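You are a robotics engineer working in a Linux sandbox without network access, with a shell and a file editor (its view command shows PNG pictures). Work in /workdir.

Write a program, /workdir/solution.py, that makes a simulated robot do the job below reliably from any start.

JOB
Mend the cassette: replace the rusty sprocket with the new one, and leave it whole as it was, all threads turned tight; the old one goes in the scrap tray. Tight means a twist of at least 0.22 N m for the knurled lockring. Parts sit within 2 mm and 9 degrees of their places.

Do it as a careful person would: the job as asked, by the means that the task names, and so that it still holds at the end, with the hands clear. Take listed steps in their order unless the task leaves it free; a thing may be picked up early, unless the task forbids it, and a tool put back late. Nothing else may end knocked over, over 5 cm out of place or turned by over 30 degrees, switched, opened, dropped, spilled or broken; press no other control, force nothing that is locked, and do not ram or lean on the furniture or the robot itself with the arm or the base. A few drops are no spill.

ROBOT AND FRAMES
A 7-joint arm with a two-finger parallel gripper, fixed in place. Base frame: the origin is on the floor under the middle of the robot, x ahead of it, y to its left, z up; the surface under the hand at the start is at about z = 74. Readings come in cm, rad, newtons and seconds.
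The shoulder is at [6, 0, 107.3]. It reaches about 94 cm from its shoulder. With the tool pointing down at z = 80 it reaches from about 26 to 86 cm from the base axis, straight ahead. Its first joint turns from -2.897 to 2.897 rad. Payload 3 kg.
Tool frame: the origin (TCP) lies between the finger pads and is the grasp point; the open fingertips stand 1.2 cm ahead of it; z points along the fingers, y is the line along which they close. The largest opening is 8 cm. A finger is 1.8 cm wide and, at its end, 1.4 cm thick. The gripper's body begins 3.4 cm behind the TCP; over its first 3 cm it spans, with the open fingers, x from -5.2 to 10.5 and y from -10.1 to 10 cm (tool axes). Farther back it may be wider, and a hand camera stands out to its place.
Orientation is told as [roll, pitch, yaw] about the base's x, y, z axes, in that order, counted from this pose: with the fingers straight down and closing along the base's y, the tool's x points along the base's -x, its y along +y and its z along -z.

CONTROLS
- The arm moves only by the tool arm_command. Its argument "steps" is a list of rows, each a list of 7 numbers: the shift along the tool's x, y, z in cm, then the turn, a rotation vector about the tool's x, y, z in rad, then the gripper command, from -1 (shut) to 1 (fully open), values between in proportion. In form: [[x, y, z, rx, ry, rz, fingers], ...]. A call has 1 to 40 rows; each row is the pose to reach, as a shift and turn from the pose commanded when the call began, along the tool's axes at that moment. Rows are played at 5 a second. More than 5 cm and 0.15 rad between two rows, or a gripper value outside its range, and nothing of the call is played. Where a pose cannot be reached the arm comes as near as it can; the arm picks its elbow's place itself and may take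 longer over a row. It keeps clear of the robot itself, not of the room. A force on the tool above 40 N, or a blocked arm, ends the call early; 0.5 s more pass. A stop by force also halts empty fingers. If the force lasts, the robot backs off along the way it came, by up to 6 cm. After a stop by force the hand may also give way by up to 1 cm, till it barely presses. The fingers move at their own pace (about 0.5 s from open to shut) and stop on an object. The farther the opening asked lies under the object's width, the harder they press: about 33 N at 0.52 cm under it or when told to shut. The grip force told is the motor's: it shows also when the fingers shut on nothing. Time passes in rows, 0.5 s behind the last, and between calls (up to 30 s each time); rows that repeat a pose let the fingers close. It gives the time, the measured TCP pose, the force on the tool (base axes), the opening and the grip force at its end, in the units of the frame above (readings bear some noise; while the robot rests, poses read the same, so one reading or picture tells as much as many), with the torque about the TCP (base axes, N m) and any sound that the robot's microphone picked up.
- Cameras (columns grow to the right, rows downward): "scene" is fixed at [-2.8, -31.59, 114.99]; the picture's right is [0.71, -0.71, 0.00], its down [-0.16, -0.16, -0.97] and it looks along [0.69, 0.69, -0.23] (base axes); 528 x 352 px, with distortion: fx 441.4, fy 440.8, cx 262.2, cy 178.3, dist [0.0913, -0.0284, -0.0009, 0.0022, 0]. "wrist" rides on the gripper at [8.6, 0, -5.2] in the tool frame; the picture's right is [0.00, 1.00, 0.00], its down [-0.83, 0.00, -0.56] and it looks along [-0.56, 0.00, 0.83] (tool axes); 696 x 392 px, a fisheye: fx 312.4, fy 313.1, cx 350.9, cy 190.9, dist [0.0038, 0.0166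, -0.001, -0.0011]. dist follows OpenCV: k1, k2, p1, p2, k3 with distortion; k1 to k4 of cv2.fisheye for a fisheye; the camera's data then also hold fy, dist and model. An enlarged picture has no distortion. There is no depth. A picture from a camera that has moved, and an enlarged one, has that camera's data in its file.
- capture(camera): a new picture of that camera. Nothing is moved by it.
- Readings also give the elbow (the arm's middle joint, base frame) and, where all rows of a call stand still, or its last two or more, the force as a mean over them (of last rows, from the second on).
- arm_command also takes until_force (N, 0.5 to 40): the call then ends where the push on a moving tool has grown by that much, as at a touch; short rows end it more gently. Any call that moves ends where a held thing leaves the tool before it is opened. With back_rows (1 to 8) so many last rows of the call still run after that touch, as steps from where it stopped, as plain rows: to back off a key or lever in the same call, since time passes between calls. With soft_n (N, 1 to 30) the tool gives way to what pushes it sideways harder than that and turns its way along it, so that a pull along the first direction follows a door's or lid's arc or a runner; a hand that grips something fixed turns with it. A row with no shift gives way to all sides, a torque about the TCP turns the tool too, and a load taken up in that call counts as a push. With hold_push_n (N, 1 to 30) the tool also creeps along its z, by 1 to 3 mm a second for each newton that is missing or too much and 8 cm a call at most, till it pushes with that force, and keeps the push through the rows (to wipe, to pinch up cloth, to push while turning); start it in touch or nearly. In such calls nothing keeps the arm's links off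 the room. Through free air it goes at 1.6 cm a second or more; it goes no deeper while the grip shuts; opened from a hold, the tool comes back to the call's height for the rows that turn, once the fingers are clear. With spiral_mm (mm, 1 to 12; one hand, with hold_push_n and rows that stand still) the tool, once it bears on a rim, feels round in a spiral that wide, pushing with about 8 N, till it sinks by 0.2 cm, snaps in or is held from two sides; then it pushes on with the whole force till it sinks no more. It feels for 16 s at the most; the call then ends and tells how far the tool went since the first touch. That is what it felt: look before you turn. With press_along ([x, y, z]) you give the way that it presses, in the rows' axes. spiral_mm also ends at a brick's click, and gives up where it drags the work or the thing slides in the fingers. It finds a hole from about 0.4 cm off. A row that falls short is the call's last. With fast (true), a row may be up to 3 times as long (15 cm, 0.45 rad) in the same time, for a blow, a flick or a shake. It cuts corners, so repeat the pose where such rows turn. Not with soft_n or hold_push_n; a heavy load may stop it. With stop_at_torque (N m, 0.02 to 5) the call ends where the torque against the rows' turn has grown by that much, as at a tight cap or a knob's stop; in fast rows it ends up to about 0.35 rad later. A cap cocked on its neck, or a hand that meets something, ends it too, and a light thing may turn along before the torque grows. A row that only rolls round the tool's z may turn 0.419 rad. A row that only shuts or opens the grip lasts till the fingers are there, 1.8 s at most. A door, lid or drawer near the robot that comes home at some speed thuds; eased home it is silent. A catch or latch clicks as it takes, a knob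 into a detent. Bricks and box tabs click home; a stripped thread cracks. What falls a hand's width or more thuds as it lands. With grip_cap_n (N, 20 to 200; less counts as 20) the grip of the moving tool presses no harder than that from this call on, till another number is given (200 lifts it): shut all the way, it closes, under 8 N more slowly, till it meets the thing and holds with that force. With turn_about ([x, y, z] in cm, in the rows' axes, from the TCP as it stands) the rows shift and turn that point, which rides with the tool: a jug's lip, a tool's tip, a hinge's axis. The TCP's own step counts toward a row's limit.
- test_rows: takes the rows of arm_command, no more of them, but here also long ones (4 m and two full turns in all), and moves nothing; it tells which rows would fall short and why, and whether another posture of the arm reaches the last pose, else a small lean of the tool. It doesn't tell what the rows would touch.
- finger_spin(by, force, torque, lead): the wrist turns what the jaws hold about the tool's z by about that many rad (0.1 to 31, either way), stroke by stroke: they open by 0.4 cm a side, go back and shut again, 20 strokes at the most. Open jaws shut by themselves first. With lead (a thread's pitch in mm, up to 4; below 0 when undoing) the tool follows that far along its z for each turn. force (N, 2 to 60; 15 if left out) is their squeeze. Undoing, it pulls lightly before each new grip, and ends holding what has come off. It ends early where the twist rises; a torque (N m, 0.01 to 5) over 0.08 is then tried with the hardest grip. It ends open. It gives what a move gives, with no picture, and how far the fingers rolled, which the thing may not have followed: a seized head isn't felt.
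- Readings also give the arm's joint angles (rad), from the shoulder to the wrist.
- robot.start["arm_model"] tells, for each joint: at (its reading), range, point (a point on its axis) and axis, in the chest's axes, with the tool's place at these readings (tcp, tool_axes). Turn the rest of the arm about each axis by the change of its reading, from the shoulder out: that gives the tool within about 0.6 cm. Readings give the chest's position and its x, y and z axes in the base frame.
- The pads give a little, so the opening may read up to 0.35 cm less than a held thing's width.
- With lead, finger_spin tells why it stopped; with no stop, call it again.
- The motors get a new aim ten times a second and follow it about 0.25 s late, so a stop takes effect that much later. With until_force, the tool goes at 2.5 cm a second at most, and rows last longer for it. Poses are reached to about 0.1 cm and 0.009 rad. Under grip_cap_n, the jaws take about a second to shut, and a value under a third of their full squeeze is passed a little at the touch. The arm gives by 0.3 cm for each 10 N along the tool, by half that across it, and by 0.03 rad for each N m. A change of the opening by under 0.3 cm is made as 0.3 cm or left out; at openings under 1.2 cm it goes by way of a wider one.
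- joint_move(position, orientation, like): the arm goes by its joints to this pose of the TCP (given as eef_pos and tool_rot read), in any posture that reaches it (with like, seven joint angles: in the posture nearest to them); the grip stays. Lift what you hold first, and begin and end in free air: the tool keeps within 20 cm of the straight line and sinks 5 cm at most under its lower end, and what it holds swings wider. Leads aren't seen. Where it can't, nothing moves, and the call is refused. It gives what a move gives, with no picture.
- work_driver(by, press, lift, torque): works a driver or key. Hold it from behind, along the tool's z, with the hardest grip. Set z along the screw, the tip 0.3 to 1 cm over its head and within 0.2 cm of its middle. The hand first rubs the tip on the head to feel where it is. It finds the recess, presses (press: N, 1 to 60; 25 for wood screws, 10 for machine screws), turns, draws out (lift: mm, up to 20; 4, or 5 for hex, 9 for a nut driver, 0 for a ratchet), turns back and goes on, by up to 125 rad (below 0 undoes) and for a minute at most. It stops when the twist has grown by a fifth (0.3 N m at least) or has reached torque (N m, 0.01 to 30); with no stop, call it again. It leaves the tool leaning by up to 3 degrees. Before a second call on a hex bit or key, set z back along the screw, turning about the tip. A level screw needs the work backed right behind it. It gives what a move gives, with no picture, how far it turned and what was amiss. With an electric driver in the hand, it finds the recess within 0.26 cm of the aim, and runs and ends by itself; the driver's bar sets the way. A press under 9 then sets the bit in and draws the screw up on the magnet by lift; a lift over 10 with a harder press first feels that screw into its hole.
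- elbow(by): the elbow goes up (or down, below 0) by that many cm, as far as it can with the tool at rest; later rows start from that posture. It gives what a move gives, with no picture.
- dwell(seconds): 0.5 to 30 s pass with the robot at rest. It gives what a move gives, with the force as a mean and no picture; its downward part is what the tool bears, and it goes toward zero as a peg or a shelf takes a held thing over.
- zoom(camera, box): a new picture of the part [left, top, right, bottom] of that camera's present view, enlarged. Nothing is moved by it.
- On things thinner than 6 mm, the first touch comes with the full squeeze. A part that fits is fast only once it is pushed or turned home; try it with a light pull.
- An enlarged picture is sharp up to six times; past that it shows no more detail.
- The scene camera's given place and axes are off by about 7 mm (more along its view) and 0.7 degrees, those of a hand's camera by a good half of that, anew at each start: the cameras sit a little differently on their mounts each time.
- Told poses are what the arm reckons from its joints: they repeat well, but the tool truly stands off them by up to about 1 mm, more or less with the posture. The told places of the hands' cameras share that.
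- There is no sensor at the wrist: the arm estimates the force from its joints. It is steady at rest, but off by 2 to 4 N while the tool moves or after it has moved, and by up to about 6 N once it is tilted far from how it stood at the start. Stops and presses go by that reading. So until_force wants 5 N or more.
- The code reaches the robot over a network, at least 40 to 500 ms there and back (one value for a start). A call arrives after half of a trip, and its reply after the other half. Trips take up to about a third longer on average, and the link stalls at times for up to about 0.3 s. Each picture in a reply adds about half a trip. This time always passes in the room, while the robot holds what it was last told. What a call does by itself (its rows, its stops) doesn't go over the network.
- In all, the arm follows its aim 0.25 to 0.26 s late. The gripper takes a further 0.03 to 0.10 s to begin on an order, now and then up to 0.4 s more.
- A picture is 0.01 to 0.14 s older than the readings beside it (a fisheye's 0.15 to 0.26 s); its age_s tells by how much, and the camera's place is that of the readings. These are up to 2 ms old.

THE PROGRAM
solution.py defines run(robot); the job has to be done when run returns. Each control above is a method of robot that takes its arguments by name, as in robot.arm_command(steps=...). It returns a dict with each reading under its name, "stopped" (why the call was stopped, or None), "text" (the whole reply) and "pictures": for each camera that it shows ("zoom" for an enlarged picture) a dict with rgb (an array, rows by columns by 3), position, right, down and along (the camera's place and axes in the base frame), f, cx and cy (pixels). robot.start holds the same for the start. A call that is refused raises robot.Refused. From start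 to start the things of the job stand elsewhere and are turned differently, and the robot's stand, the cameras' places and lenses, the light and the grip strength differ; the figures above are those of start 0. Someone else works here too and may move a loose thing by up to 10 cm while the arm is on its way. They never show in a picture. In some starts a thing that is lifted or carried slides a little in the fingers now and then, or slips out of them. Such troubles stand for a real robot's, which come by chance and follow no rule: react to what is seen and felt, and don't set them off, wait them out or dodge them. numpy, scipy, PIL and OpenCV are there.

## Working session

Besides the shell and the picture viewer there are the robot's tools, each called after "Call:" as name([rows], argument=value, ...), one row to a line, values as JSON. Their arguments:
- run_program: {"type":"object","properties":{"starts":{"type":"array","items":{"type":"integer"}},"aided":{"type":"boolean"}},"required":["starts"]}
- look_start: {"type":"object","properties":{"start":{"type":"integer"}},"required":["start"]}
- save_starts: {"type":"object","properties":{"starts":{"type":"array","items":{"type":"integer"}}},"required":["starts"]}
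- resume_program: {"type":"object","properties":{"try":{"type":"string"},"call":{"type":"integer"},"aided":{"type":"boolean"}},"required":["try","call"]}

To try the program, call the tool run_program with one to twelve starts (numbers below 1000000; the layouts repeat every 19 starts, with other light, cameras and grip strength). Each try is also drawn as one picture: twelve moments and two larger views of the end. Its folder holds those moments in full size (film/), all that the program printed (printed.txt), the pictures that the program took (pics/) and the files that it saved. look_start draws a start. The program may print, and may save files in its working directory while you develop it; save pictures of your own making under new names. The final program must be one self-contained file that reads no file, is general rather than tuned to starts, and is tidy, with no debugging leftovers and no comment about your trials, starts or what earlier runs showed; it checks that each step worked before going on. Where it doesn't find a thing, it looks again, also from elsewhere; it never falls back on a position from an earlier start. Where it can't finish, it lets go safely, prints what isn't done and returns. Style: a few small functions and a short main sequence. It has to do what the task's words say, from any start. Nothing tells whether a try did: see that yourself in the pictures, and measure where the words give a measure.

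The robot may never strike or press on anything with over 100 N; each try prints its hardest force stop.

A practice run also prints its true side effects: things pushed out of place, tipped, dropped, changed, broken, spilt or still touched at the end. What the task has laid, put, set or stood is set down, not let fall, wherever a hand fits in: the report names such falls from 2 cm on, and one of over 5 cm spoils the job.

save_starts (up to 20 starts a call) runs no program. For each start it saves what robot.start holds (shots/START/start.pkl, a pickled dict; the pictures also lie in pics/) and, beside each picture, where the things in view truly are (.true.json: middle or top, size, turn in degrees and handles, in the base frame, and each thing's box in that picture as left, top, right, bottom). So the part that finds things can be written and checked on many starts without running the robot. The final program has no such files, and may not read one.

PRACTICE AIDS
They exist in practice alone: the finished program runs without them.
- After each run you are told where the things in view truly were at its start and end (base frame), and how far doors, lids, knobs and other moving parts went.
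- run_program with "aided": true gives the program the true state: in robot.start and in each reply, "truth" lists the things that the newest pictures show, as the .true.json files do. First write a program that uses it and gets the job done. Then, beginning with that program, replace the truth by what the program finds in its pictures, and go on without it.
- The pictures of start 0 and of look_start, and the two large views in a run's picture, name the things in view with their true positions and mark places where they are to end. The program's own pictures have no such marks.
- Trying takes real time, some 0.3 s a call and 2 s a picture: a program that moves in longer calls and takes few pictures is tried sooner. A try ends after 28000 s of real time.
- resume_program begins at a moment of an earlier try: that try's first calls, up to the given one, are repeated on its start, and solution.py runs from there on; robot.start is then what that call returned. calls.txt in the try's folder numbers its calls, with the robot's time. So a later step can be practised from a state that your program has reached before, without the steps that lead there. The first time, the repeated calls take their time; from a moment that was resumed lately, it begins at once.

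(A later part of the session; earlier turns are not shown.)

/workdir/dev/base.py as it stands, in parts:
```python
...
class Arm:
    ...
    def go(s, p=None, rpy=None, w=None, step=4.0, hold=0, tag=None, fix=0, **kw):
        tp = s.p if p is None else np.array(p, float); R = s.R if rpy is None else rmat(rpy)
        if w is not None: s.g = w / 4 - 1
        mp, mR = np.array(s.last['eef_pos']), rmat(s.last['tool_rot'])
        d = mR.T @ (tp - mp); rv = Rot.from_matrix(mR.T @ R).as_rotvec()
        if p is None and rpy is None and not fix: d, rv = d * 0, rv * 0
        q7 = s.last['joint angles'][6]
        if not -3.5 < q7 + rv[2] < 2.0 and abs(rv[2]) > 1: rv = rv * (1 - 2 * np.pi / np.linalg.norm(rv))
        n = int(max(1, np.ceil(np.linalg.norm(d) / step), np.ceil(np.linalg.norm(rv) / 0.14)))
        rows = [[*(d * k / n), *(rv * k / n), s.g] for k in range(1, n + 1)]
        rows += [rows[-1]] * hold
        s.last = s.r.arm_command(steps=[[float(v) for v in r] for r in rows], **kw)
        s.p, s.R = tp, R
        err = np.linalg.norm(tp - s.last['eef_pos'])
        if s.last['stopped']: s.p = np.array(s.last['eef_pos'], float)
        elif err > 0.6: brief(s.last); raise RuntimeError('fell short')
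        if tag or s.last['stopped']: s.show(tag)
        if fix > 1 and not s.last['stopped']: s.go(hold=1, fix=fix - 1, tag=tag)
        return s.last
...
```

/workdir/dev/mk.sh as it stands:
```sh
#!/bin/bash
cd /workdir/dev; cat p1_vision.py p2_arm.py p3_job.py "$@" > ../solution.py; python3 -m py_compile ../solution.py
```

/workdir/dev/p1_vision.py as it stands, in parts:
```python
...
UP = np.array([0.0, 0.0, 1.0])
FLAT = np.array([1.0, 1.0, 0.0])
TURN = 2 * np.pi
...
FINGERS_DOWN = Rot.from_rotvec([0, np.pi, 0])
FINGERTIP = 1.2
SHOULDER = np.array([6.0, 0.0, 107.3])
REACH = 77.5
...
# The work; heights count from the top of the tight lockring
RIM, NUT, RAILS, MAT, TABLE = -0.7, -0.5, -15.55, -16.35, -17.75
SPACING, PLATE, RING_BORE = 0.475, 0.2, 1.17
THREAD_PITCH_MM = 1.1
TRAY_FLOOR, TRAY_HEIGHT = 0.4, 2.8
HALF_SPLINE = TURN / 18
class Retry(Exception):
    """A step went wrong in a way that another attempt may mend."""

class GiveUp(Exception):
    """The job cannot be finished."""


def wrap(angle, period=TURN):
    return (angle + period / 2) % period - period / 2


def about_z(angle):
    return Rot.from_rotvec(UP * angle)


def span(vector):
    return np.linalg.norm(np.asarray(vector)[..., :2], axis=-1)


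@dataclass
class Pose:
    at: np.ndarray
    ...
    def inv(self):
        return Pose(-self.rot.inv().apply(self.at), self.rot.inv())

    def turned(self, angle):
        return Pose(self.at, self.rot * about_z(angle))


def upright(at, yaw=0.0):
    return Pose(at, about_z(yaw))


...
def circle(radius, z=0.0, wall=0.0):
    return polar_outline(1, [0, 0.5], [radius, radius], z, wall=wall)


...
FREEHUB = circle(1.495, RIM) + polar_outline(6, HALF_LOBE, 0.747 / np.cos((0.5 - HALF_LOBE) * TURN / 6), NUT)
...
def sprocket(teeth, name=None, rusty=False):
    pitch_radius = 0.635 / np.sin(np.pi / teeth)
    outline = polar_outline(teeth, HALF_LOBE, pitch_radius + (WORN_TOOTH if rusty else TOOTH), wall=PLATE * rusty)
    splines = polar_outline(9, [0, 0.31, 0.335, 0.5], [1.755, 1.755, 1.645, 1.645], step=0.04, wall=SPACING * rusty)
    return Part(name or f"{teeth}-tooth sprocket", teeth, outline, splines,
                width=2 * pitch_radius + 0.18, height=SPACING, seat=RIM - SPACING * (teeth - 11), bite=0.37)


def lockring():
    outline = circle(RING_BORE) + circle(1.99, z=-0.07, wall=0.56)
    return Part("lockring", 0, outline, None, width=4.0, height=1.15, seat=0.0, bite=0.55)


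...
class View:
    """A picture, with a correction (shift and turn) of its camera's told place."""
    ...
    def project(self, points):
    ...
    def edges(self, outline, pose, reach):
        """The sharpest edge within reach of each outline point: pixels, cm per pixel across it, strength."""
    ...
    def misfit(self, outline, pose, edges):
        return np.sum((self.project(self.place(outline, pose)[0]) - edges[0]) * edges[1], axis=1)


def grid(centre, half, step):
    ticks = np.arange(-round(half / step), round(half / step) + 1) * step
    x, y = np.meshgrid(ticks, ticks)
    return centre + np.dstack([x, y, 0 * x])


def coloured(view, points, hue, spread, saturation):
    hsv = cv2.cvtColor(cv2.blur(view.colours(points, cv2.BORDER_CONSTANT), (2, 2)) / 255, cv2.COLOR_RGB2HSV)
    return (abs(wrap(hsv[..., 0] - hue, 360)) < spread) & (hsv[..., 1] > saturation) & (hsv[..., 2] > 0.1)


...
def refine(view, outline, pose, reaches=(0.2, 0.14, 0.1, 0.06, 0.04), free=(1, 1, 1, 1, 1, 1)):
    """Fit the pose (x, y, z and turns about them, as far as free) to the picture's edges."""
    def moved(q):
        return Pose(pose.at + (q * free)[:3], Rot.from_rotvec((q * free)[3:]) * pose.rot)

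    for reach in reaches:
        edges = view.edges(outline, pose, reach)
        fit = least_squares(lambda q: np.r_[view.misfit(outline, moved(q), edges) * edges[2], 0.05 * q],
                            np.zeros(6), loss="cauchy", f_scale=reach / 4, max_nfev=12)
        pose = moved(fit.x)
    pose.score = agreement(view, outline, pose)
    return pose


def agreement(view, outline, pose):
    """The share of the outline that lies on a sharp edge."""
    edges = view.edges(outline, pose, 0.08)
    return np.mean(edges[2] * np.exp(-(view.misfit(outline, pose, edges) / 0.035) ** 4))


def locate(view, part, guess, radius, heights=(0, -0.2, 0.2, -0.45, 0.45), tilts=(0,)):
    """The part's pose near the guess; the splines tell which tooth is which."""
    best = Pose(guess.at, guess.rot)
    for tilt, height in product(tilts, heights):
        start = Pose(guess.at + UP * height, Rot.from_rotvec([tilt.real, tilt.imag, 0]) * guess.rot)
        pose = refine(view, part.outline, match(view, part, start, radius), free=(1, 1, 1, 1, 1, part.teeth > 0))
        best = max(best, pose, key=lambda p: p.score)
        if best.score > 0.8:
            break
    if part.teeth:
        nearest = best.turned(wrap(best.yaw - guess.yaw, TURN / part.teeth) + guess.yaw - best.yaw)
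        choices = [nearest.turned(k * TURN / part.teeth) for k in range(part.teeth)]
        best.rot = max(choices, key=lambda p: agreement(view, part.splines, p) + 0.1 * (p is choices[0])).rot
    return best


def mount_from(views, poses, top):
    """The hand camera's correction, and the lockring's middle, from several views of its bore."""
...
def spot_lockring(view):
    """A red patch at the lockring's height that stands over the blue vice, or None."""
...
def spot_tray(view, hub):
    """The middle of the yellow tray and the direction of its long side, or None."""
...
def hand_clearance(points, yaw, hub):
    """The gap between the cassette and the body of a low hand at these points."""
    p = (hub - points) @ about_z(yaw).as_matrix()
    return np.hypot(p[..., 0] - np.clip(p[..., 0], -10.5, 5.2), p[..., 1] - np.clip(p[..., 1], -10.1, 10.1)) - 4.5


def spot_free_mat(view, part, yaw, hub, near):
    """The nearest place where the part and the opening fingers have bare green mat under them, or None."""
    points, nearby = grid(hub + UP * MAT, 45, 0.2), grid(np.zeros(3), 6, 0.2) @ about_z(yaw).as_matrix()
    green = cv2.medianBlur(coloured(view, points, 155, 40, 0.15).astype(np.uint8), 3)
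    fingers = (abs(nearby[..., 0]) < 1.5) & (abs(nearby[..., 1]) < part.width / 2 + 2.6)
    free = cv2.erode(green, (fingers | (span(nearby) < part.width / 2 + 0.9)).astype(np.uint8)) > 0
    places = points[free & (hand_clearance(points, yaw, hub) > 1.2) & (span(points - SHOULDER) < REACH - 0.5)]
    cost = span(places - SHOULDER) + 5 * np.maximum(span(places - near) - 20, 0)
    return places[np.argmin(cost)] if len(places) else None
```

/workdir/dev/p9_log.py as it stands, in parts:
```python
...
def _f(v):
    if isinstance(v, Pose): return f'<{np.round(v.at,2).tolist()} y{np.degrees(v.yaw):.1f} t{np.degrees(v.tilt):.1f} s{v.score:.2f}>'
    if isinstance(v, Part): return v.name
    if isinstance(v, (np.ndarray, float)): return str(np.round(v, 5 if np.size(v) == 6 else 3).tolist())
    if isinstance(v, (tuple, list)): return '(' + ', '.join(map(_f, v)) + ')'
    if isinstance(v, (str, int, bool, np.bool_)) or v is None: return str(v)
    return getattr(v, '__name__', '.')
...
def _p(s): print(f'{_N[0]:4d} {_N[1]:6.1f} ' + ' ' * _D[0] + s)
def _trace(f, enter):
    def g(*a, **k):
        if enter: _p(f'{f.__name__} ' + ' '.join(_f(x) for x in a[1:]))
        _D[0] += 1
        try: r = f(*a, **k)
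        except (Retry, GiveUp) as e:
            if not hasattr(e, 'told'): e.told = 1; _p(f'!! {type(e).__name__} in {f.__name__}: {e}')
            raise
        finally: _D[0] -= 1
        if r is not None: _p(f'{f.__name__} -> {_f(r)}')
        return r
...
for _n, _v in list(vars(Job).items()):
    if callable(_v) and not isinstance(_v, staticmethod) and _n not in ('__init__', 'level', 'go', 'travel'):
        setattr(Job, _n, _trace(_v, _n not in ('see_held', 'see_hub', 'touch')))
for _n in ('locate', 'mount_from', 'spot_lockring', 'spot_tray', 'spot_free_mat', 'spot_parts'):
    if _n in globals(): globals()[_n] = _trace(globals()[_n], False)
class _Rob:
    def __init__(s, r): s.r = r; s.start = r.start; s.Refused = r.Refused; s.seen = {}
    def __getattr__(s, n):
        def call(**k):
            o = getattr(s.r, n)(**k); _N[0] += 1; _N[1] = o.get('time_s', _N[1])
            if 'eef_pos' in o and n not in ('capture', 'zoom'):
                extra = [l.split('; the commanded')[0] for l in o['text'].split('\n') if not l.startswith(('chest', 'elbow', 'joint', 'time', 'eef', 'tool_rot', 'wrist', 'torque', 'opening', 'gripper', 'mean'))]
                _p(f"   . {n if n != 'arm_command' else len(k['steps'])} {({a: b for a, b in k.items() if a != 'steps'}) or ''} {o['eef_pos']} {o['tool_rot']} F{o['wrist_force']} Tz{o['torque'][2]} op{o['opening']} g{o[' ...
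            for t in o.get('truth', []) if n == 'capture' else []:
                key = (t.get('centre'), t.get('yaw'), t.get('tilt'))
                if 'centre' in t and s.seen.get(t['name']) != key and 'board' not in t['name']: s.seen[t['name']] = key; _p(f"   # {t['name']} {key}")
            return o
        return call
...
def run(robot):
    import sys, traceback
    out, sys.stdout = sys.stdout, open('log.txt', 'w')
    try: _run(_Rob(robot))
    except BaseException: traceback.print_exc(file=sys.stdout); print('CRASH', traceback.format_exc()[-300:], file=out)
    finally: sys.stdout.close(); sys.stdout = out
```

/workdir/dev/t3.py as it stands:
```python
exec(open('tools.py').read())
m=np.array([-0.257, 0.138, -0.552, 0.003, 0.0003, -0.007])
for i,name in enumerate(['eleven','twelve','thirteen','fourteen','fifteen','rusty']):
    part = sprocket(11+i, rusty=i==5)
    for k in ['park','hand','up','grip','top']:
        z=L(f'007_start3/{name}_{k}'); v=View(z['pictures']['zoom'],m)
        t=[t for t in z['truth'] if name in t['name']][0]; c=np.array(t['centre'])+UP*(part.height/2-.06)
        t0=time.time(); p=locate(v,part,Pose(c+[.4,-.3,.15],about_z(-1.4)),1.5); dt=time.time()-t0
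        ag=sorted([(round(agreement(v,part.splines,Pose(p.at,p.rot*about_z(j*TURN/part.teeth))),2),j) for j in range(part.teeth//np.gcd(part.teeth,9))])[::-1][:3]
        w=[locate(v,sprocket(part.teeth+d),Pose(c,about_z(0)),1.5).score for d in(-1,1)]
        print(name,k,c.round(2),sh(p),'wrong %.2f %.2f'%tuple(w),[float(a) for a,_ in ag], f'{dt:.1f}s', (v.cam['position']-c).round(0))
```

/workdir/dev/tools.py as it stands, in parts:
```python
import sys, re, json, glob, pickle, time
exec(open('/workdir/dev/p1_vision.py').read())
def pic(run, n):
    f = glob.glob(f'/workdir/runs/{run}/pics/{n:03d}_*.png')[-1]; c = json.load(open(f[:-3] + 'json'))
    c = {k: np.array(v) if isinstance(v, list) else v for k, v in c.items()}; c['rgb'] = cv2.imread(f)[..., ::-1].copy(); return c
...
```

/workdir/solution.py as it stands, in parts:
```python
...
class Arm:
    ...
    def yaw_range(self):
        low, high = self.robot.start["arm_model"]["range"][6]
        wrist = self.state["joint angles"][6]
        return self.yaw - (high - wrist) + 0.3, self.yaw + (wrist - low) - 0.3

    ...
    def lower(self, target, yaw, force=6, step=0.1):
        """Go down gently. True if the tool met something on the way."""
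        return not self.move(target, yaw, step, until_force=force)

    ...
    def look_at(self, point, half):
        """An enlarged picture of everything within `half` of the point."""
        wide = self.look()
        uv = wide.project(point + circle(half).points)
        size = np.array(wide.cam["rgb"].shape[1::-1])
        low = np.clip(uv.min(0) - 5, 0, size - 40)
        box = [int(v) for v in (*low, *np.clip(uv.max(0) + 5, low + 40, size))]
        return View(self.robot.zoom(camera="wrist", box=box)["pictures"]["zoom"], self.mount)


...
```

```bash
cd /workdir/dev; python3 - <<'E'
s=open('p1_vision.py').read()
def rep(a,b):
    global s
    assert s.count(a)==1,(a,s.count(a)); s=s.replace(a,b)
rep('''    pose.score = agreement(view, outline, pose)
''','''    sectors = [sector.mean() for sector in np.array_split(agreement(view, outline, pose), 8)]
    pose.score = np.mean(sorted(sectors)[:5])
''')
rep('''    """The share of the outline that lies on a sharp edge."""''','''    """How well each point of the outline lies on a sharp edge, from 0 to 1."""''')
rep('''    return np.mean(edges[2] * np.exp(-(view.misfit(outline, pose, edges) / 0.035) ** 4))''','''    return edges[2] * np.exp(-(view.misfit(outline, pose, edges) / 0.035) ** 4)''')
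rep('agreement(view, part.splines, p) + 0.1','agreement(view, part.splines, p).mean() + 0.1')
rep('''    """Fit the pose (x, y, z and turns about them, as far as free) to the picture's edges."""''',
'''    """Fit the pose (x, y, z and turns about them, as far as free) to the edges; its weaker sectors give the score."""''')
a=s.index('def spot_free_mat')
s=s[:a]+'''def spot_free_mat(view, part, yaw, hub):
    """The places in reach where the part and the opening fingers have bare green mat under them."""
    points, nearby = grid(hub + UP * MAT, 45, 0.2), grid(np.zeros(3), 6, 0.2) @ about_z(yaw).as_matrix()
    green = cv2.medianBlur(coloured(view, points, 155, 40, 0.15).astype(np.uint8), 3)
    fingers = (abs(nearby[..., 0]) < 1.5) & (abs(nearby[..., 1]) < part.width / 2 + 2.6)
    free = cv2.erode(green, (fingers | (span(nearby) < part.width / 2 + 0.9)).astype(np.uint8)) > 0
    return points[free & (hand_clearance(points, yaw, hub) > 1.2) & (span(points - SHOULDER) < REACH - 0.5)]


'''
open('p1_vision.py','w').write(s)
E
cat > p2_arm.py <<'E'
# ---------------------------------------------------------------- moving

def heading(pose):
    """The tool's yaw, counted so that the wrist's stop lies where the count wraps round."""
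    return wrap(pose.yaw - np.pi / 2) + np.pi / 2


def within_reach(point):
    out = (point - SHOULDER) * FLAT
    return point - out * max(0, 1 - (REACH - 1) / span(out))


class Arm:
    """Moves the tool to poses in the base frame (upright means fingers down) and takes the pictures."""

    def __init__(self, robot):
        self.robot, self.state = robot, robot.start
        self.jaws = 8.0
        self.mount = np.zeros(6)
        self.last_look = None

    @property
    def pose(self):
        return Pose(np.array(self.state["eef_pos"]), Rot.from_euler("xyz", self.state["tool_rot"]))

    def can_turn_to(self, pose):
        low, high = self.robot.start["arm_model"]["range"][6]
        return low + 0.3 < self.state["joint angles"][6] + heading(self.pose) - heading(pose) < high - 0.3

    def holds(self, part):
        return self.jaws == 0 and -0.55 < self.state["opening"] - part.width < 0.1

    def play(self, shifts, turns, **options):
        """Play rows of shifts and turns given in base axes. True if something stopped them."""
        into_tool = (self.pose.rot * FINGERS_DOWN).inv()
        rows = np.c_[into_tool.apply(shifts), into_tool.apply(turns), np.full(len(shifts), self.jaws / 4 - 1)]
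        self.state = self.robot.arm_command(steps=rows.tolist(), **options)
        return self.state["stopped"] is not None

    def move(self, goal, step=3.0, rest=0, **options):
        """Go straight to the pose. True if the tool got there."""
        here = self.pose
        shift, turn = goal.at - here.at, (goal.rot * here.rot.inv()).as_rotvec()
        if abs(heading(goal) - heading(here)) > 3:
            halfway = upright(here.at + shift / 2, (heading(goal) + heading(here)) / 2)
            return self.move(halfway, step, **options) and self.move(goal, step, rest, **options)
        count = int(min(max(np.linalg.norm(shift) / step, np.linalg.norm(turn) / 0.14) + 1, 40 - rest))
        share = np.minimum(np.arange(1, count + rest + 1) / count, 1)[:, None]
        stopped = self.play(share * shift, share * turn, **options)
        return not stopped and np.linalg.norm(goal.at - self.pose.at) < 1

    def settle(self, goal, within):
        for _ in range(4):
            if abs(goal.at - self.pose.at).max() > within:
                self.move(goal)

    def lower(self, goal, force=6, step=0.1):
        """Go down gently. True if the tool met something on the way."""
        return not self.move(goal, step, until_force=force)

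    def wiggle(self, radius, twist):
        """Circle and twist a little under a light push."""
        t = np.linspace(0, 1, 17)[1:, None]
        swell = np.minimum(1, 4 * np.minimum(t, 1 - t))
        self.play(radius * swell * np.c_[np.cos(2 * TURN * t), np.sin(2 * TURN * t), 0 * t],
                  twist * swell * np.sin(3 * TURN * t) * UP, hold_push_n=5)

    def set_jaws(self, opening):
        self.jaws = min(opening, 8.0)
        self.play(np.zeros((2, 3)), np.zeros((2, 3)))

    def spin(self, way, **options):
        """Screw down (way 1) or undo (way -1) what lies between the fingers. Gives why that stopped."""
        self.state = self.robot.finger_spin(by=31 * way, lead=THREAD_PITCH_MM * way, force=40, **options)
        self.jaws = 0 if self.state["gripper_force"] > 5 else self.state["opening"]
        return self.state["stopped"] or ""

    def look(self):
        self.last_look = self.robot.capture(camera="wrist")["pictures"]["wrist"], self.pose
        return View(self.last_look[0], self.mount)

    def look_at(self, point, half):
        """An enlarged picture of everything within `half` of the point."""
        picture, then = self.last_look
        area = then * self.pose.inv() * upright(point)
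        uv = View(picture, self.mount).project(area.at + area.rot.apply(circle(half).points))
        size = np.array(picture["rgb"].shape[1::-1])
        low = np.clip(uv.min(0) - 5, 0, size - 40)
        box = [int(v) for v in (*low, *np.clip(uv.max(0) + 5, low + 40, size))]
        return View(self.robot.zoom(camera="wrist", box=box)["pictures"]["zoom"], self.mount)


E
cat > p3_job.py <<'E'
# ---------------------------------------------------------------- the job

SEEN = 0.56                   # the least score of a part that is really there
CARRY, INSPECT = 4.0, 7.0     # heights of the tool over the lockring's place
GAP = 0.25                    # between a lined-up part and the freehub's rim
TWIST = 0.4                   # N m
STATIONS = np.array([[-12, 0, CARRY], [-8, -24, CARRY], [-10, 22, CARRY], [-30, 0, CARRY]])
ANY_HEIGHT = (0, 0.4, -0.4, 0.8, -0.8, 1.2, -1.2, 1.6, -1.6, 2.0, -2.0)
ANY_TILT = (0, 0.3, -0.3, 0.3j, -0.3j)
ATTEMPTS = 6


class Job:
    def __init__(self, robot, parts):
        self.arm, self.parts = Arm(robot), parts
        self.hub = None           # the top of the tight lockring, turned like the axle's nut
        self.stack_yaw = None     # how the sprockets are turned on the hub
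        self.grasp = None         # the held part's pose in the tool's axes

    def level(self, point, height):
        return point * FLAT + UP * (self.hub.at[2] + height)

    def seat(self, part):
        return upright(self.level(self.hub.at, part.seat), self.stack_yaw if part.teeth else 0)

    def go(self, goal, **options):
        if not self.arm.move(goal, **options):
            raise Retry(self.arm.state["stopped"] or "the hand did not get where it was sent")

    def travel(self, goal):
        """Go to the pose by way of a height that clears the cassette."""
        here, clear = self.arm.pose, self.hub.at[2] + CARRY
        if span(goal.at - here.at) > 1.5 or abs(heading(goal) - heading(here)) > 0.25:
            if here.at[2] < clear - 0.5:
                self.go(here + UP * (clear - here.at[2]))
            if goal.at[2] < clear - 0.5:
                self.go(goal + UP * (clear - goal.at[2]))
        self.go(goal, rest=2)

    def touch(self, expected, opening):
        """The height at which the fingertips, going down near the expected pose, meet something."""
        start = expected + UP * (FINGERTIP + 0.7)
        self.go(start, step=1)
        self.arm.set_jaws(opening)
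        if not self.arm.lower(start + UP * -1.8, force=5, step=0.08):
            raise Retry("the fingertips met nothing")
        height = self.arm.pose.at[2] - FINGERTIP
        self.go(Pose(self.level(start.at, CARRY), start.rot), step=1)
        return height

    # -- measuring the hub

    def find_hub(self):
        arm = self.arm
        views = (View(picture) for picture in reversed(arm.robot.start["pictures"].values()))
        middle = next((m for m in map(spot_lockring, views) if m is not None), None)
        for bearing in (0.5, 0, -0.5, 1):
            if middle is None:
                self.go(upright(SHOULDER + about_z(bearing).apply([45, 0, 12]), bearing), rest=2)
                middle = spot_lockring(arm.look())
        if middle is not None:
            self.go(upright(middle + [-8, 0, 16]), rest=2)
            middle = spot_lockring(arm.look())
        if middle is None:
            raise Retry("the lockring is not in sight")
        self.hub = upright(middle)

    def measure_hub(self, ring):
        """Look at the lockring from all round and touch it: that gives its place and the camera's."""
        self.find_hub()
        views, poses = [], []
        for *offset, yaw in ((-2, 0, 11, 0), (-5, 6, 7, 0), (0, -6, 7, 0), (0, 0, 9, 1.4),
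                             (0, 0, 9, 2.8), (0, 0, 3, 2.8), (0, 0, 3, 1.4), (0, 0, 3, 0)):
            self.go(upright(self.hub.at + offset, yaw), rest=2)
            views.append(self.arm.look_at(self.hub.at, 3.5))
            poses.append(locate(views[-1], ring, self.hub, 2.5, (0, -0.5, 0.5, -1, 1)))
            self.hub.at = self.level(poses[0].at, 0)
        top = self.touch(upright(mount_from(views, poses, self.hub.at[2])[1]), opening=2.0)
        self.arm.mount, self.hub.at, misfit = mount_from(views, poses, top)
        if misfit > 0.03:
            raise Retry("the views of the lockring disagree")

    def see_hub(self):
        """Measure the open hub again, since the vice has some play in its cleats."""
        view = self.arm.look_at(self.level(self.hub.at, RIM), 2.6)
        fits = [refine(view, FREEHUB, self.hub.turned(0.21 * k), free=(1, 1, 0, 0, 0, 1)) for k in range(-2, 3)]
        pose = max(fits, key=lambda p: p.score)
        if pose.score > 0.45:
            self.hub = pose
        return pose

    def read_splines(self, top_sprocket):
        pose = self.see_lying(top_sprocket, upright(self.level(self.hub.at, top_sprocket.seat)))
        if pose is None:
            raise Retry("the top sprocket is not in sight")
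        self.stack_yaw = pose.yaw

    # -- finding parts

    def see_lying(self, part, guess):
        """Look closely for the part near the guess, then from right above. Gives its pose or None."""
        hand = self.hand_for(part, guess)
        high = within_reach(self.level(guess.at + hand.rot.apply([7, 0, 0]), INSPECT))
        for viewpoint in (hand + UP * 6.5, Pose(high, hand.rot)):
            self.travel(viewpoint)
            view = self.arm.look_at(guess.at, part.width / 2 + 2.5)
            pose = locate(view, part, guess, 2.5, ANY_HEIGHT, ANY_TILT)
            twins = [other for other in self.parts if other is not part and other.teeth == part.teeth]
            if pose.score > max([SEEN] + [locate(view, twin, pose, 0.5).score for twin in twins]):
                return pose
        return None

    def guesses(self, part):
        """Where the part was left, then whatever looks like it from one station after the other."""
        taken = [other.pose.at for other in self.parts if other is not part and not other.mounted and other.pose]
        if part.pose:
            yield part.pose
        for station in self.hub.at + STATIONS:
            self.travel(upright(within_reach(station)))
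            view = self.arm.look()
            planes = [upright(self.level(station + [10, 0, 0], floor + part.height), self.stack_yaw or 0)
                      for floor in (VICE, RAILS, MAT, TABLE)]
            best = max((match(view, part, plane, 24, 0.1, taken) for plane in planes), key=lambda p: p.score)
            if best.score > 0.45 and span(best.at - SHOULDER) < REACH + 3:
                taken.append(best.at)
                yield best
        yield upright(self.level(self.hub.at, part.seat / 2))

    def find(self, part):
        for guess in self.guesses(part):
            pose = self.see_lying(part, guess)
            if pose:
                part.pose = pose
                return pose
        raise Retry(f"the {part.name} is not in sight")

    def find_tray(self):
        """Go over the scrap tray, with the fingers closing along its long side."""
        for station in self.hub.at + STATIONS[[1, 0, 2, 3]]:
            self.travel(upright(within_reach(station)))
            for _ in range(3):
                tray = spot_tray(self.arm.look(), self.hub.at)
                if tray is None:
                    break
                place = upright(tray.at + UP * TRAY_FLOOR, wrap(tray.yaw - np.pi / 2 - 0.8, np.pi) + 0.8)
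                if tray.score and span(tray.at - self.arm.pose.at) < 2:
                    return place
                self.travel(Pose(within_reach(self.level(tray.at, CARRY)), place.rot))
        raise Retry("the scrap tray is not in sight")

    def see_held(self, part):
        """Measure how the part sits in the fingers now."""
        guess = self.arm.pose * self.grasp
        view = self.arm.look_at(guess.at, part.width / 2 + 1)
        pose = locate(view, part, guess, 1.2, tilts=ANY_TILT)
        if not self.arm.holds(part) or pose.score < SEEN or pose.tilt > 0.2:
            raise Retry(f"the {part.name} does not sit well in the fingers")
        self.grasp = self.arm.pose.inv() * pose
        return self.grasp

    # -- handling parts

    def hand_for(self, part, pose):
        """The tool's pose for taking the part: jaws flat on its rim, clear of the cassette, free to turn it home."""
        def cost(hand):
            low = hand.at[2] < self.hub.at[2] - 5
            squeeze = max(0, 1.2 - hand_clearance(hand.at, hand.yaw, self.hub.at)) * low
            slope = abs(hand.rot.apply([0, 1, 0]) @ pose.rot.apply(UP))
            home = hand.turned(self.stack_yaw - pose.yaw if part.teeth and self.stack_yaw else 0)
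            return (abs(heading(hand) - 0.02) + 20 * squeeze + 30 * max(0, slope - 0.04)
                    + 100 * (not self.arm.can_turn_to(hand)) + 3 * (not self.arm.can_turn_to(home)))

        middle = upright(pose.at + UP * (FINGERTIP - part.bite), pose.yaw)
        return min((middle.turned(k * HALF_SPLINE) for k in range(18)), key=cost)

    def grip(self, part, pose):
        hand = self.hand_for(part, pose)
        self.arm.jaws = min(part.width + 0.9, 8)
        self.travel(hand + UP * 1.5)
        if self.arm.lower(hand, force=8, step=0.3) and self.arm.pose.at[2] > hand.at[2] + 0.15:
            raise Retry(f"the fingers met something beside the {part.name}")
        self.arm.settle(hand, 0.06)
        self.arm.set_jaws(0)
        self.grasp = hand.inv() * pose
        if not self.arm.holds(part):
            self.release(part)
            raise Retry(f"the fingers missed the {part.name}")

    def take(self, part):
        """Take the part off the hub or up from where it lies."""
        if part.mounted:
            self.travel(upright(self.level(self.hub.at, INSPECT)))
        if part.mounted and part.teeth:
            self.see_hub()
        self.grip(part, self.seat(part) if part.mounted else self.find(part))
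        if part.mounted and not part.teeth:
            self.unscrew(part)
        part.mounted = False
        self.draw_off()

    def unscrew(self, ring):
        for _ in range(4):
            self.arm.spin(-1)
            if self.arm.holds(ring):
                return
        raise Retry("the lockring does not come off")

    def draw_off(self):
        """Rise slowly as long as the hand is down on the hub."""
        here = self.arm.pose
        if span(here.at - self.hub.at) < 3 and here.at[2] < self.hub.at[2] + 1.8:
            self.go(Pose(self.level(here.at, 2.0), here.rot), step=0.25, until_force=25)

    def release(self, part):
        self.arm.set_jaws(max(part.width + 0.5, self.arm.state["opening"] + 0.4))
        self.go(self.arm.pose + UP * 4, step=1, rest=1)

    def set_down(self, part, place):
        """Lower the held part till it bears on the surface at this place, and let go."""
        hand = place + (UP * part.height - place.rot.apply(self.grasp.at))
        self.travel(hand + UP * 4)
        if not (self.arm.lower(hand + UP * 0.7, force=9, step=0.5) or self.arm.lower(hand + UP * -0.8, force=5)):
            raise Retry(f"nothing bears the {part.name}")
        if self.arm.pose.at[2] > hand.at[2] + 1.8:
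            raise Retry(f"something is in the way of the {part.name}")
        part.pose = upright(place.at + UP * part.height, (hand * self.grasp).yaw)
        self.release(part)

    def park(self, part):
        """Lay the held part on the free spot of the mat that is nearest to the robot."""
        for station in self.hub.at + STATIONS[:3]:
            place = within_reach(station)
            for radius in (20, 1.5):
                self.travel(upright(self.level(place, CARRY)))
                places = spot_free_mat(self.arm.look(), part, 0, self.hub.at)
                places = places[span(places - place) < radius]
                if not len(places):
                    break
                place = places[np.argmin(span(places - SHOULDER))]
            else:
                return self.set_down(part, upright(place))
        raise Retry("there is no free place on the mat")

    def empty_hand(self, part):
        """After a mishap: lay the part down if it is still held, else note where it went and draw back."""
        here = self.arm.pose
        if self.arm.holds(part) and not part.mounted:
            self.draw_off()
            return self.park(part)
        if self.arm.jaws == 0 and not part.mounted:
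            floor = part.seat / 2 if span(here.at - self.hub.at) < 2.5 else MAT + part.height
            part.pose = upright(self.level(here.at, floor), (here * self.grasp).yaw)
        self.release(part)

    # -- the steps

    def lay_aside(self, part):
        self.take(part)
        self.park(part)

    def in_tray(self, part):
        guess = self.find_tray() + UP * part.height
        pose = locate(self.arm.look_at(guess.at, 7), part, guess, 3, ANY_HEIGHT[:3])
        return pose.score > SEEN

    def scrap(self, part):
        if part.mounted or not self.in_tray(part):
            self.take(part)
            place = self.find_tray()
            self.see_held(part)
            self.set_down(part, place)
            if not self.in_tray(part):
                raise Retry(f"the {part.name} is not in the tray")

    def hand_over_hub(self, part):
        """The tool's pose that holds the part just over the rim, as near to its old turn as the wrist allows."""
        yaw = self.stack_yaw if part.teeth else (self.arm.pose * self.grasp).yaw
        goal = upright(self.level(self.hub.at, RIM + GAP + part.height), yaw)
        hands = [goal.turned(2 * HALF_SPLINE * k) * self.grasp.inv() for k in (0, 1, -1, 2, -2)]
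        return next(filter(self.arm.can_turn_to, hands), hands[0])

    def line_up(self, part):
        self.travel(upright(self.level(self.hub.at, INSPECT), self.hand_over_hub(part).yaw))
        self.see_hub()
        self.see_held(part)
        self.go(self.hand_over_hub(part), step=1, rest=2)
        self.see_held(part)
        hand = self.hand_over_hub(part)
        self.arm.settle(hand, 0.035)
        return hand

    def slide_on(self, part):
        self.take(part)
        hand = self.line_up(part)
        seated = hand + UP * (part.seat - part.height - RIM - GAP)
        for radius in (0, 0.08, 0.12, 0.16):
            if radius:
                self.arm.wiggle(radius, 0.04)
            self.arm.lower(Pose(self.arm.pose.at * FLAT + UP * (seated.at[2] - 0.4), hand.rot))
            if not self.arm.holds(part):
                raise Retry(f"the {part.name} has left the fingers")
            if self.arm.pose.at[2] < seated.at[2] + 0.2:
                return self.press_home(part, hand.yaw)
        raise Retry(f"the {part.name} does not slide on")

    def press_home(self, part, yaw):
        self.arm.set_jaws(part.width + 0.5)
        part.pose = self.seat(part)
        if abs(self.touch(upright(part.pose.at, yaw), opening=4.1) - part.pose.at[2]) > 0.15:
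            raise Retry(f"the {part.name} is not in its seat")
        part.mounted = True

    def screw_on(self, ring):
        self.take(ring)
        if not self.arm.lower(self.line_up(ring) + UP * -1.0) or not self.arm.holds(ring):
            raise Retry("the lockring does not meet its thread")
        ring.mounted = True
        if not any("torque" in self.arm.spin(1, torque=TWIST) for _ in range(4)):
            raise Retry("the lockring does not get tight")
        if abs(self.touch(upright(self.hub.at, self.arm.pose.yaw), opening=2.0) - self.hub.at[2]) > 0.15:
            raise Retry("the lockring is not down in its seat")

    def attempt(self, step, part):
        """Do the step, afresh after each mishap. True if it got done."""
        for attempt in range(ATTEMPTS + 1):
            try:
                if attempt:
                    self.empty_hand(part)
                if attempt < ATTEMPTS:
                    step(part)
                    return True
            except (Retry, self.arm.robot.Refused) as mishap:
                print(f"{step.__name__}, {part.name}: {mishap}")
        return False


def run(robot):
    ring, stack = lockring(), [sprocket(teeth) for teeth in range(11, 16)]
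    rusty, new = sprocket(16, "rusty sprocket", rusty=True), sprocket(16, "new sprocket")
    new.mounted = False
    job = Job(robot, [ring, *stack, rusty, new])
    steps = [(job.measure_hub, ring), (job.lay_aside, ring), (job.read_splines, stack[0]),
             *[(job.lay_aside, part) for part in stack], (job.scrap, rusty),
             *[(job.slide_on, part) for part in [new, *reversed(stack)]], (job.screw_on, ring), (job.scrap, rusty)]
    while steps and job.attempt(*steps[0]):
        steps.pop(0)
    for step, part in steps:
        print(f"Not done: {step.__name__}, {part.name}")
E
python3 - <<'E'
s=open('/workdir/dev/p1_vision.py').read()
s=s.replace('RIM, NUT, RAILS, MAT, TABLE = -0.7, -0.5, -15.55, -16.35, -17.75','RIM, NUT, VICE, RAILS, MAT, TABLE = -0.7, -0.5, -14.75, -15.55, -16.35, -17.75')
s=s.replace('''class GiveUp(Exception):
    """The job cannot be finished."""


''','')
s=s.replace('@dataclass\nclass Part:','@dataclass(eq=False)\nclass Part:')
open('/workdir/dev/p1_vision.py','w').write(s)
s=open('/workdir/dev/p9_log.py').read()
s=s.replace('(Retry, GiveUp)','Retry').replace("('__init__', 'level', 'go', 'travel')","('__init__', 'level', 'go', 'travel', 'seat', 'guesses', 'hand_for', 'hand_over_hub', 'attempt', 'draw_off', 'release', 'take', 'find', 'line_up', 'press_home')")
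s=s.replace("'spot_free_mat', 'spot_parts'","")
s=s.replace("class _Rob:","""_m = match
def match(view, part, around, radius, *a):
    r = _m(view, part, around, radius, *a)
    if radius > 10: _p('match -> ' + _f(r))
    return r
class _Rob:""")
s=s.replace("if n == 'capture' else []","if n in ('capture', 'zoom') else []")
s=s.replace("""                key = (t.get('centre'), t.get('yaw'), t.get('tilt'))
                if 'centre' in t and s.seen.get(t['name']) != key and 'board' not in t['name']:""","""                key = (t.get('centre'), t.get('yaw'), t.get('tilt')); old = s.seen.get(t['name'])
                if 'centre' in t and 'board' not in t['name'] and (old is None or abs(np.subtract(key[0], old[0])).max() > .15 or abs((key[1] or 0) - (old[1] or 0)) > 1.5 or abs((key[2] or 0) - (old[2] or 0)) > 1.5):""")
s=s.replace("finally: sys.stdout.close(); sys.stdout = out","""finally: sys.stdout.close(); sys.stdout = out
    print(''.join(l[:150].rstrip() + '\\n' for l in open('log.txt') if not l[:4].strip().isdigit())[-900:], _N)""")
s=s.replace("open('log.txt', 'w')","open('log.txt', 'w', buffering=1)")
open('/workdir/dev/p9_log.py','w').write(s)
E
./mk.sh p9_log.py; python3 t3.py | cut -c1-20,45-130 | head -32; grep -h "rose to\|come off" ../runs/01[23]_start3/log.txt | cut -c150-400
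```

```text
5.5 fingers rolled: -6.283 | strokes: 3 | stopped: it has come off its thread and is still held
 op5.87 g0.0 fingers rolled: 1.518 | strokes: 3 | stopped: the twist at the wrist rose to the torque asked forTraceback (most recent call last):
  File "/workdir/dev/t3.py", line 9, in <module>
    ag=sorted([(round(agreement(v,part.splines,Pose(p.at,p.rot*about_z(j*TURN/part.teeth))),2),j) for j in range(part.teeth//np.gcd(part.teeth,9))])[::-1][:3]
                ~~~~~^^^^^^^^^^^^^^^^^^^^^^^^^^^^^^^^^^^^^^^^^^^^^^^^^^^^^^^^^^^^^^^^^^^^^^^^^
TypeError: type numpy.ndarray doesn't define __round__ method
```

```bash
cd /workdir/dev; sed -i 's/part.teeth))),2),j)/part.teeth))).mean(),2),j)/' t3.py; python3 t3.py | sed 's/\[[0-9. -]*\] //g' | cut -c1-70; cat > t2.py <<'E'
exec(open('tools.py').read())
m=np.array([-0.257, 0.138, -0.552, 0.003, 0.0003, -0.007])
H=[64.55,31.46,91.65]
cases=[('013_start3',352,[51.45,17.6,76.45]),('013_start3',362,[64.65,31.44,97.5]),('013_start3',365,[64.6,31.45,92.3]),('012_start3',53,[51.31,17.69,80.0])]+[('012_start3',n,H) for n in (5,9,12,16,19,23,26,30)]
ring=lockring()
for run,n,at in cases:
    v=View(pic(run,n),m); g=Pose(np.array(at)+[.5,-.4,.1],about_z(0))
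    p=locate(v,ring,g,2)
    print(n,(p.at-at).round(2),np.degrees(p.rot.as_rotvec()[:2]).round(1),round(p.score,2))
for run,n in (('012_start3',62),('012_start3',86),('013_start3',360)):
    v=View(pic(run,n),m); print([round(refine(v,FREEHUB,upright(np.array(H)+d,.21*k),free=(1,1,0,0,0,1)).score,2).item() for d in (0,[.6,.3,0]) for k in range(-2,3)])
E
python3 t2.py
```

```text
eleven park yaw -89.4 tilt 0.2 sc 0.73 wrong 0.49 0.32 [0.96, 0.72, 0.
eleven hand yaw -89.4 tilt 0.3 sc 0.89 wrong 0.41 0.36 [0.97, 0.71, 0.
eleven up yaw -89.2 tilt 0.2 sc 0.74 wrong 0.40 0.40 [0.91, 0.71, 0.68
eleven grip yaw -89.7 tilt 0.2 sc 0.77 wrong 0.35 0.38 [0.88, 0.66, 0.
eleven top yaw -89.5 tilt 0.1 sc 0.67 wrong 0.37 0.38 [0.99, 0.73, 0.7
twelve park yaw -89.5 tilt 0.2 sc 0.99 wrong 0.36 0.41 [0.92, 0.46, 0.
twelve hand yaw -89.5 tilt 0.3 sc 0.89 wrong 0.40 0.37 [0.92, 0.49, 0.
twelve up yaw -89.5 tilt 0.4 sc 0.82 wrong 0.42 0.32 [0.88, 0.48, 0.45
twelve grip yaw -89.6 tilt 0.3 sc 0.67 wrong 0.38 0.36 [0.63, 0.43, 0.
twelve top yaw -89.8 tilt 0.4 sc 0.82 wrong 0.35 0.41 [0.72, 0.49, 0.4
thirteen park yaw -89.9 tilt 0.3 sc 0.97 wrong 0.38 0.37 [0.97, 0.72, 
thirteen hand yaw -90.4 tilt 0.2 sc 0.89 wrong 0.43 0.36 [0.96, 0.73, 
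thirteen up yaw -90.2 tilt 0.1 sc 0.82 wrong 0.37 0.39 [0.92, 0.68, 0.
thirteen grip yaw -89.9 tilt 0.2 sc 0.63 wrong 0.41 0.38 [0.53, 0.48, 
thirteen top yaw -89.8 tilt 0.2 sc 0.79 wrong 0.41 0.36 [0.62, 0.51, 0
fourteen park yaw -89.2 tilt 0.2 sc 0.99 wrong 0.36 0.33 [0.99, 0.75, 
fourteen hand yaw -89.2 tilt 0.9 sc 0.92 wrong 0.41 0.40 [0.97, 0.73, 
fourteen up yaw -89.2 tilt 0.8 sc 0.75 wrong 0.37 0.37 [0.89, 0.71, 0.
fourteen grip yaw -89.7 tilt 0.4 sc 0.57 wrong 0.42 0.39 [0.6, 0.54, 0
fourteen top yaw -89.8 tilt 0.2 sc 0.74 wrong 0.32 0.40 [0.47, 0.43, 0
fifteen park yaw -90.1 tilt 0.2 sc 0.98 wrong 0.49 0.31 [0.94, 0.59, 0
fifteen hand yaw -90.1 tilt 0.4 sc 0.92 wrong 0.41 0.37 [0.93, 0.55, 0
fifteen up yaw -90.3 tilt 0.3 sc 0.77 wrong 0.30 0.40 [0.88, 0.57, 0.5
fifteen grip yaw -89.9 tilt 0.1 sc 0.60 wrong 0.40 0.36 [0.55, 0.48, 0
fifteen top yaw -89.9 tilt 0.2 sc 0.85 wrong 0.38 0.44 [0.48, 0.47, 0.
rusty park yaw -89.3 tilt 0.2 sc 0.97 wrong 0.35 0.35 [0.65, 0.59, 0.5
rusty hand yaw -89.0 tilt 0.2 sc 0.88 wrong 0.35 0.36 [0.6, 0.56, 0.51
rusty up yaw -89.2 tilt 0.4 sc 0.84 wrong 0.38 0.33 [0.6, 0.56, 0.52] 
rusty grip yaw -88.8 tilt 0.2 sc 0.61 wrong 0.39 0.36 [0.33, 0.33, 0.3
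rusty top yaw -88.7 tilt 0.1 sc 0.98 wrong 0.40 0.41 [0.48, 0.48, 0.45
352 [-0.05 -0.02  0.09] [0.4 0.7] 0.81
362 [ 0.05  0.01 -0.01] [-0.4 -0.4] 0.74
365 [ 0.01  0.04 -0.  ] [-0.5  0. ] 0.69
53 [0.05 0.   0.02] [ 0.2 -0.8] 0.77
5 [-0.02  0.08  0.11] [-0.4  2. ] 0.73
9 [-0.04  0.02  0.04] [-0.   0.4] 0.73
12 [-0.06 -0.04  0.09] [-0.6  1.3] 0.74
16 [-0.01 -0.08  0.12] [-0.9  0.3] 0.75
19 [ 0.05 -0.01  0.07] [ 0.1 -1.3] 0.72
23 [ 0.   -0.01  0.02] [ 0.4 -0.2] 0.78
26 [-0.01 -0.08  0.05] [-0.9 -0.3] 0.71
30 [-0.04  0.01  0.04] [-0.4  0.8] 0.76
[0.46, 0.59, 0.59, 0.61, 0.41, 0.25, 0.26, 0.3, 0.31, 0.26]
[0.73, 0.77, 0.77, 0.78, 0.72, 0.26, 0.28, 0.3, 0.26, 0.28]
[0.41, 0.57, 0.58, 0.54, 0.41, 0.28, 0.24, 0.29, 0.29, 0.28]
```

```bash
cd /workdir/dev; python3 - <<'E'
s=open('p1_vision.py').read()
s=s.replace('''        if best.score > 0.8:
            break
''','''        if best.score > (0.65 if tilt or abs(height) > 1 else 0.8):
            break
''')
open('p1_vision.py','w').write(s)
E
./mk.sh p9_log.py
```

```text
(no output)
```

Call:
run_program(starts=[7,10], aided=true)

```text
start 7: the program ran to its end; ended at 352 s after 161 calls; force stops 0; side effects: sprocket is still touched; picture: runs/014_start7/film.png
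truly, at the start (base frame, cm): new sprocket middle [70.6, 24.4, 76.4], turned -90.0 degrees; fifteen tooth sprocket middle [64.6, 41.4, 88.9], turned -90.0 degrees; fourteen tooth sprocket middle [64.6, 41.4, 89.4], turned -90.0 degrees; thirteen tooth sprocket middle [64.6, 41.4, 89.8], turned -90.0 degrees; twelve tooth sprocket middle [64.6, 41.4, 90.3], turned -90.0 degrees; eleven tooth sprocket middle [64.6, 41.4, 90.8], turned -90.0 degrees; knurled lockring middle [64.6, 41.4, 91.2], turned -90.0 degrees; rusty sprocket middle [64.6, 41.4, 88.4], turned -90.0 degrees; scrap tray top [57.6, 17.4, 75.8], turned 90.0 degrees
truly, at the end (base frame, cm): new sprocket middle [70.6, 24.4, 76.4], turned -90.0 degrees; fifteen tooth sprocket middle [52.6, 60.8, 94.8], turned -100.0 degrees; fourteen tooth sprocket middle [52.4, 58.5, 75.6], turned -101.0 degrees; thirteen tooth sprocket middle [52.1, 50.2, 75.6], turned -100.0 degrees; twelve tooth sprocket middle [52.0, 42.4, 75.6], turned -100.0 degrees; eleven tooth sprocket middle [51.8, 35.1, 75.6], turned -100.0 degrees; knurled lockring middle [51.4, 28.0, 76.0], turned 91.0 degrees; rusty sprocket middle [64.6, 41.5, 88.4], turned -90.0 degrees; scrap tray top [57.6, 17.4, 75.8], turned 90.0 degrees; rear hub in its axle vice middle [64.6, 41.4, 83.7], turned -90.0 degrees; cassette work board middle [64.6, 41.4, 75.1], turned -90.0 degrees
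lay_aside, 15-tooth sprocket: there is no free place on the mat
lay_aside, 15-tooth sprocket: there is no free place on the mat
lay_aside, 15-tooth sprocket: there is no free place on the mat
lay_aside, 15-tooth sprocket: there is no free place on the mat
lay_aside, 15-tooth sprocket: there is no free place on the mat
lay_aside, 15-tooth sprocket: there is no free place on the mat
lay_aside, 15-tooth sprocket: there is no free place on the mat
Not done: lay_aside, 15-tooth sprocket
Not done: scrap, rusty sprocket
Not done: slide_on, new sprocket
Not done: slide_on, 15-tooth sprocket
Not done: slide_on, 14-tooth sprocket
Not done: slide_on, 13-tooth sprocket
Not done: slide_on, 12-tooth sprocket
Not done: slide_on, 11-tooth sprocket
Not done: screw_on, lockring
Not done: scrap, rusty sprocket
 [161, 351.8]

start 10: the program ran to its end; ended at 346 s after 162 calls; force stops 0; side effects: sprocket is still touched; picture: runs/014_start10/film.png
truly, at the start (base frame, cm): new sprocket middle [80.6, 14.4, 76.4], turned -90.0 degrees; fifteen tooth sprocket middle [74.6, 31.4, 88.9], turned -90.0 degrees; fourteen tooth sprocket middle [74.6, 31.4, 89.4], turned -90.0 degrees; thirteen tooth sprocket middle [74.6, 31.4, 89.8], turned -90.0 degrees; twelve tooth sprocket middle [74.6, 31.4, 90.3], turned -90.0 degrees; eleven tooth sprocket middle [74.6, 31.4, 90.8], turned -90.0 degrees; knurled lockring middle [74.6, 31.4, 91.2], turned -90.0 degrees; rusty sprocket middle [74.6, 31.4, 88.4], turned -90.0 degrees; scrap tray top [67.6, 7.4, 75.8], turned 90.0 degrees
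truly, at the end (base frame, cm): new sprocket middle [80.6, 14.4, 76.4], turned -90.0 degrees; fifteen tooth sprocket middle [62.6, 51.5, 94.6], turned -101.0 degrees; fourteen tooth sprocket middle [62.3, 48.6, 75.6], turned -100.0 degrees; thirteen tooth sprocket middle [62.2, 40.3, 75.6], turned -100.0 degrees; twelve tooth sprocket middle [62.0, 32.4, 75.6], turned -101.0 degrees; eleven tooth sprocket middle [61.8, 25.0, 75.6], turned -100.0 degrees; knurled lockring middle [61.3, 18.0, 76.0], turned 96.0 degrees; rusty sprocket middle [74.6, 31.4, 88.4], turned -90.0 degrees; scrap tray top [67.6, 7.4, 75.8], turned 90.0 degrees; rear hub in its axle vice middle [74.6, 31.4, 83.7], turned -90.0 degrees; cassette work board middle [74.6, 31.4, 75.1], turned -90.0 degrees
lay_aside, 15-tooth sprocket: there is no free place on the mat
lay_aside, 15-tooth sprocket: there is no free place on the mat
lay_aside, 15-tooth sprocket: there is no free place on the mat
lay_aside, 15-tooth sprocket: there is no free place on the mat
lay_aside, 15-tooth sprocket: there is no free place on the mat
lay_aside, 15-tooth sprocket: there is no free place on the mat
lay_aside, 15-tooth sprocket: there is no free place on the mat
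Not done: lay_aside, 15-tooth sprocket
Not done: scrap, rusty sprocket
Not done: slide_on, new sprocket
Not done: slide_on, 15-tooth sprocket
Not done: slide_on, 14-tooth sprocket
Not done: slide_on, 13-tooth sprocket
Not done: slide_on, 12-tooth sprocket
Not done: slide_on, 11-tooth sprocket
Not done: screw_on, lockring
Not done: scrap, rusty sprocket
 [162, 345.4]
```

```bash
ls /workdir/runs
```

```text
002_start1
003_start3
004_start3
005_start3
006_start3
007_start3
008_start3
009_start3
010_start10
010_start3
010_start7
011_start3
012_start3
013_start3
014_start10
014_start7
```

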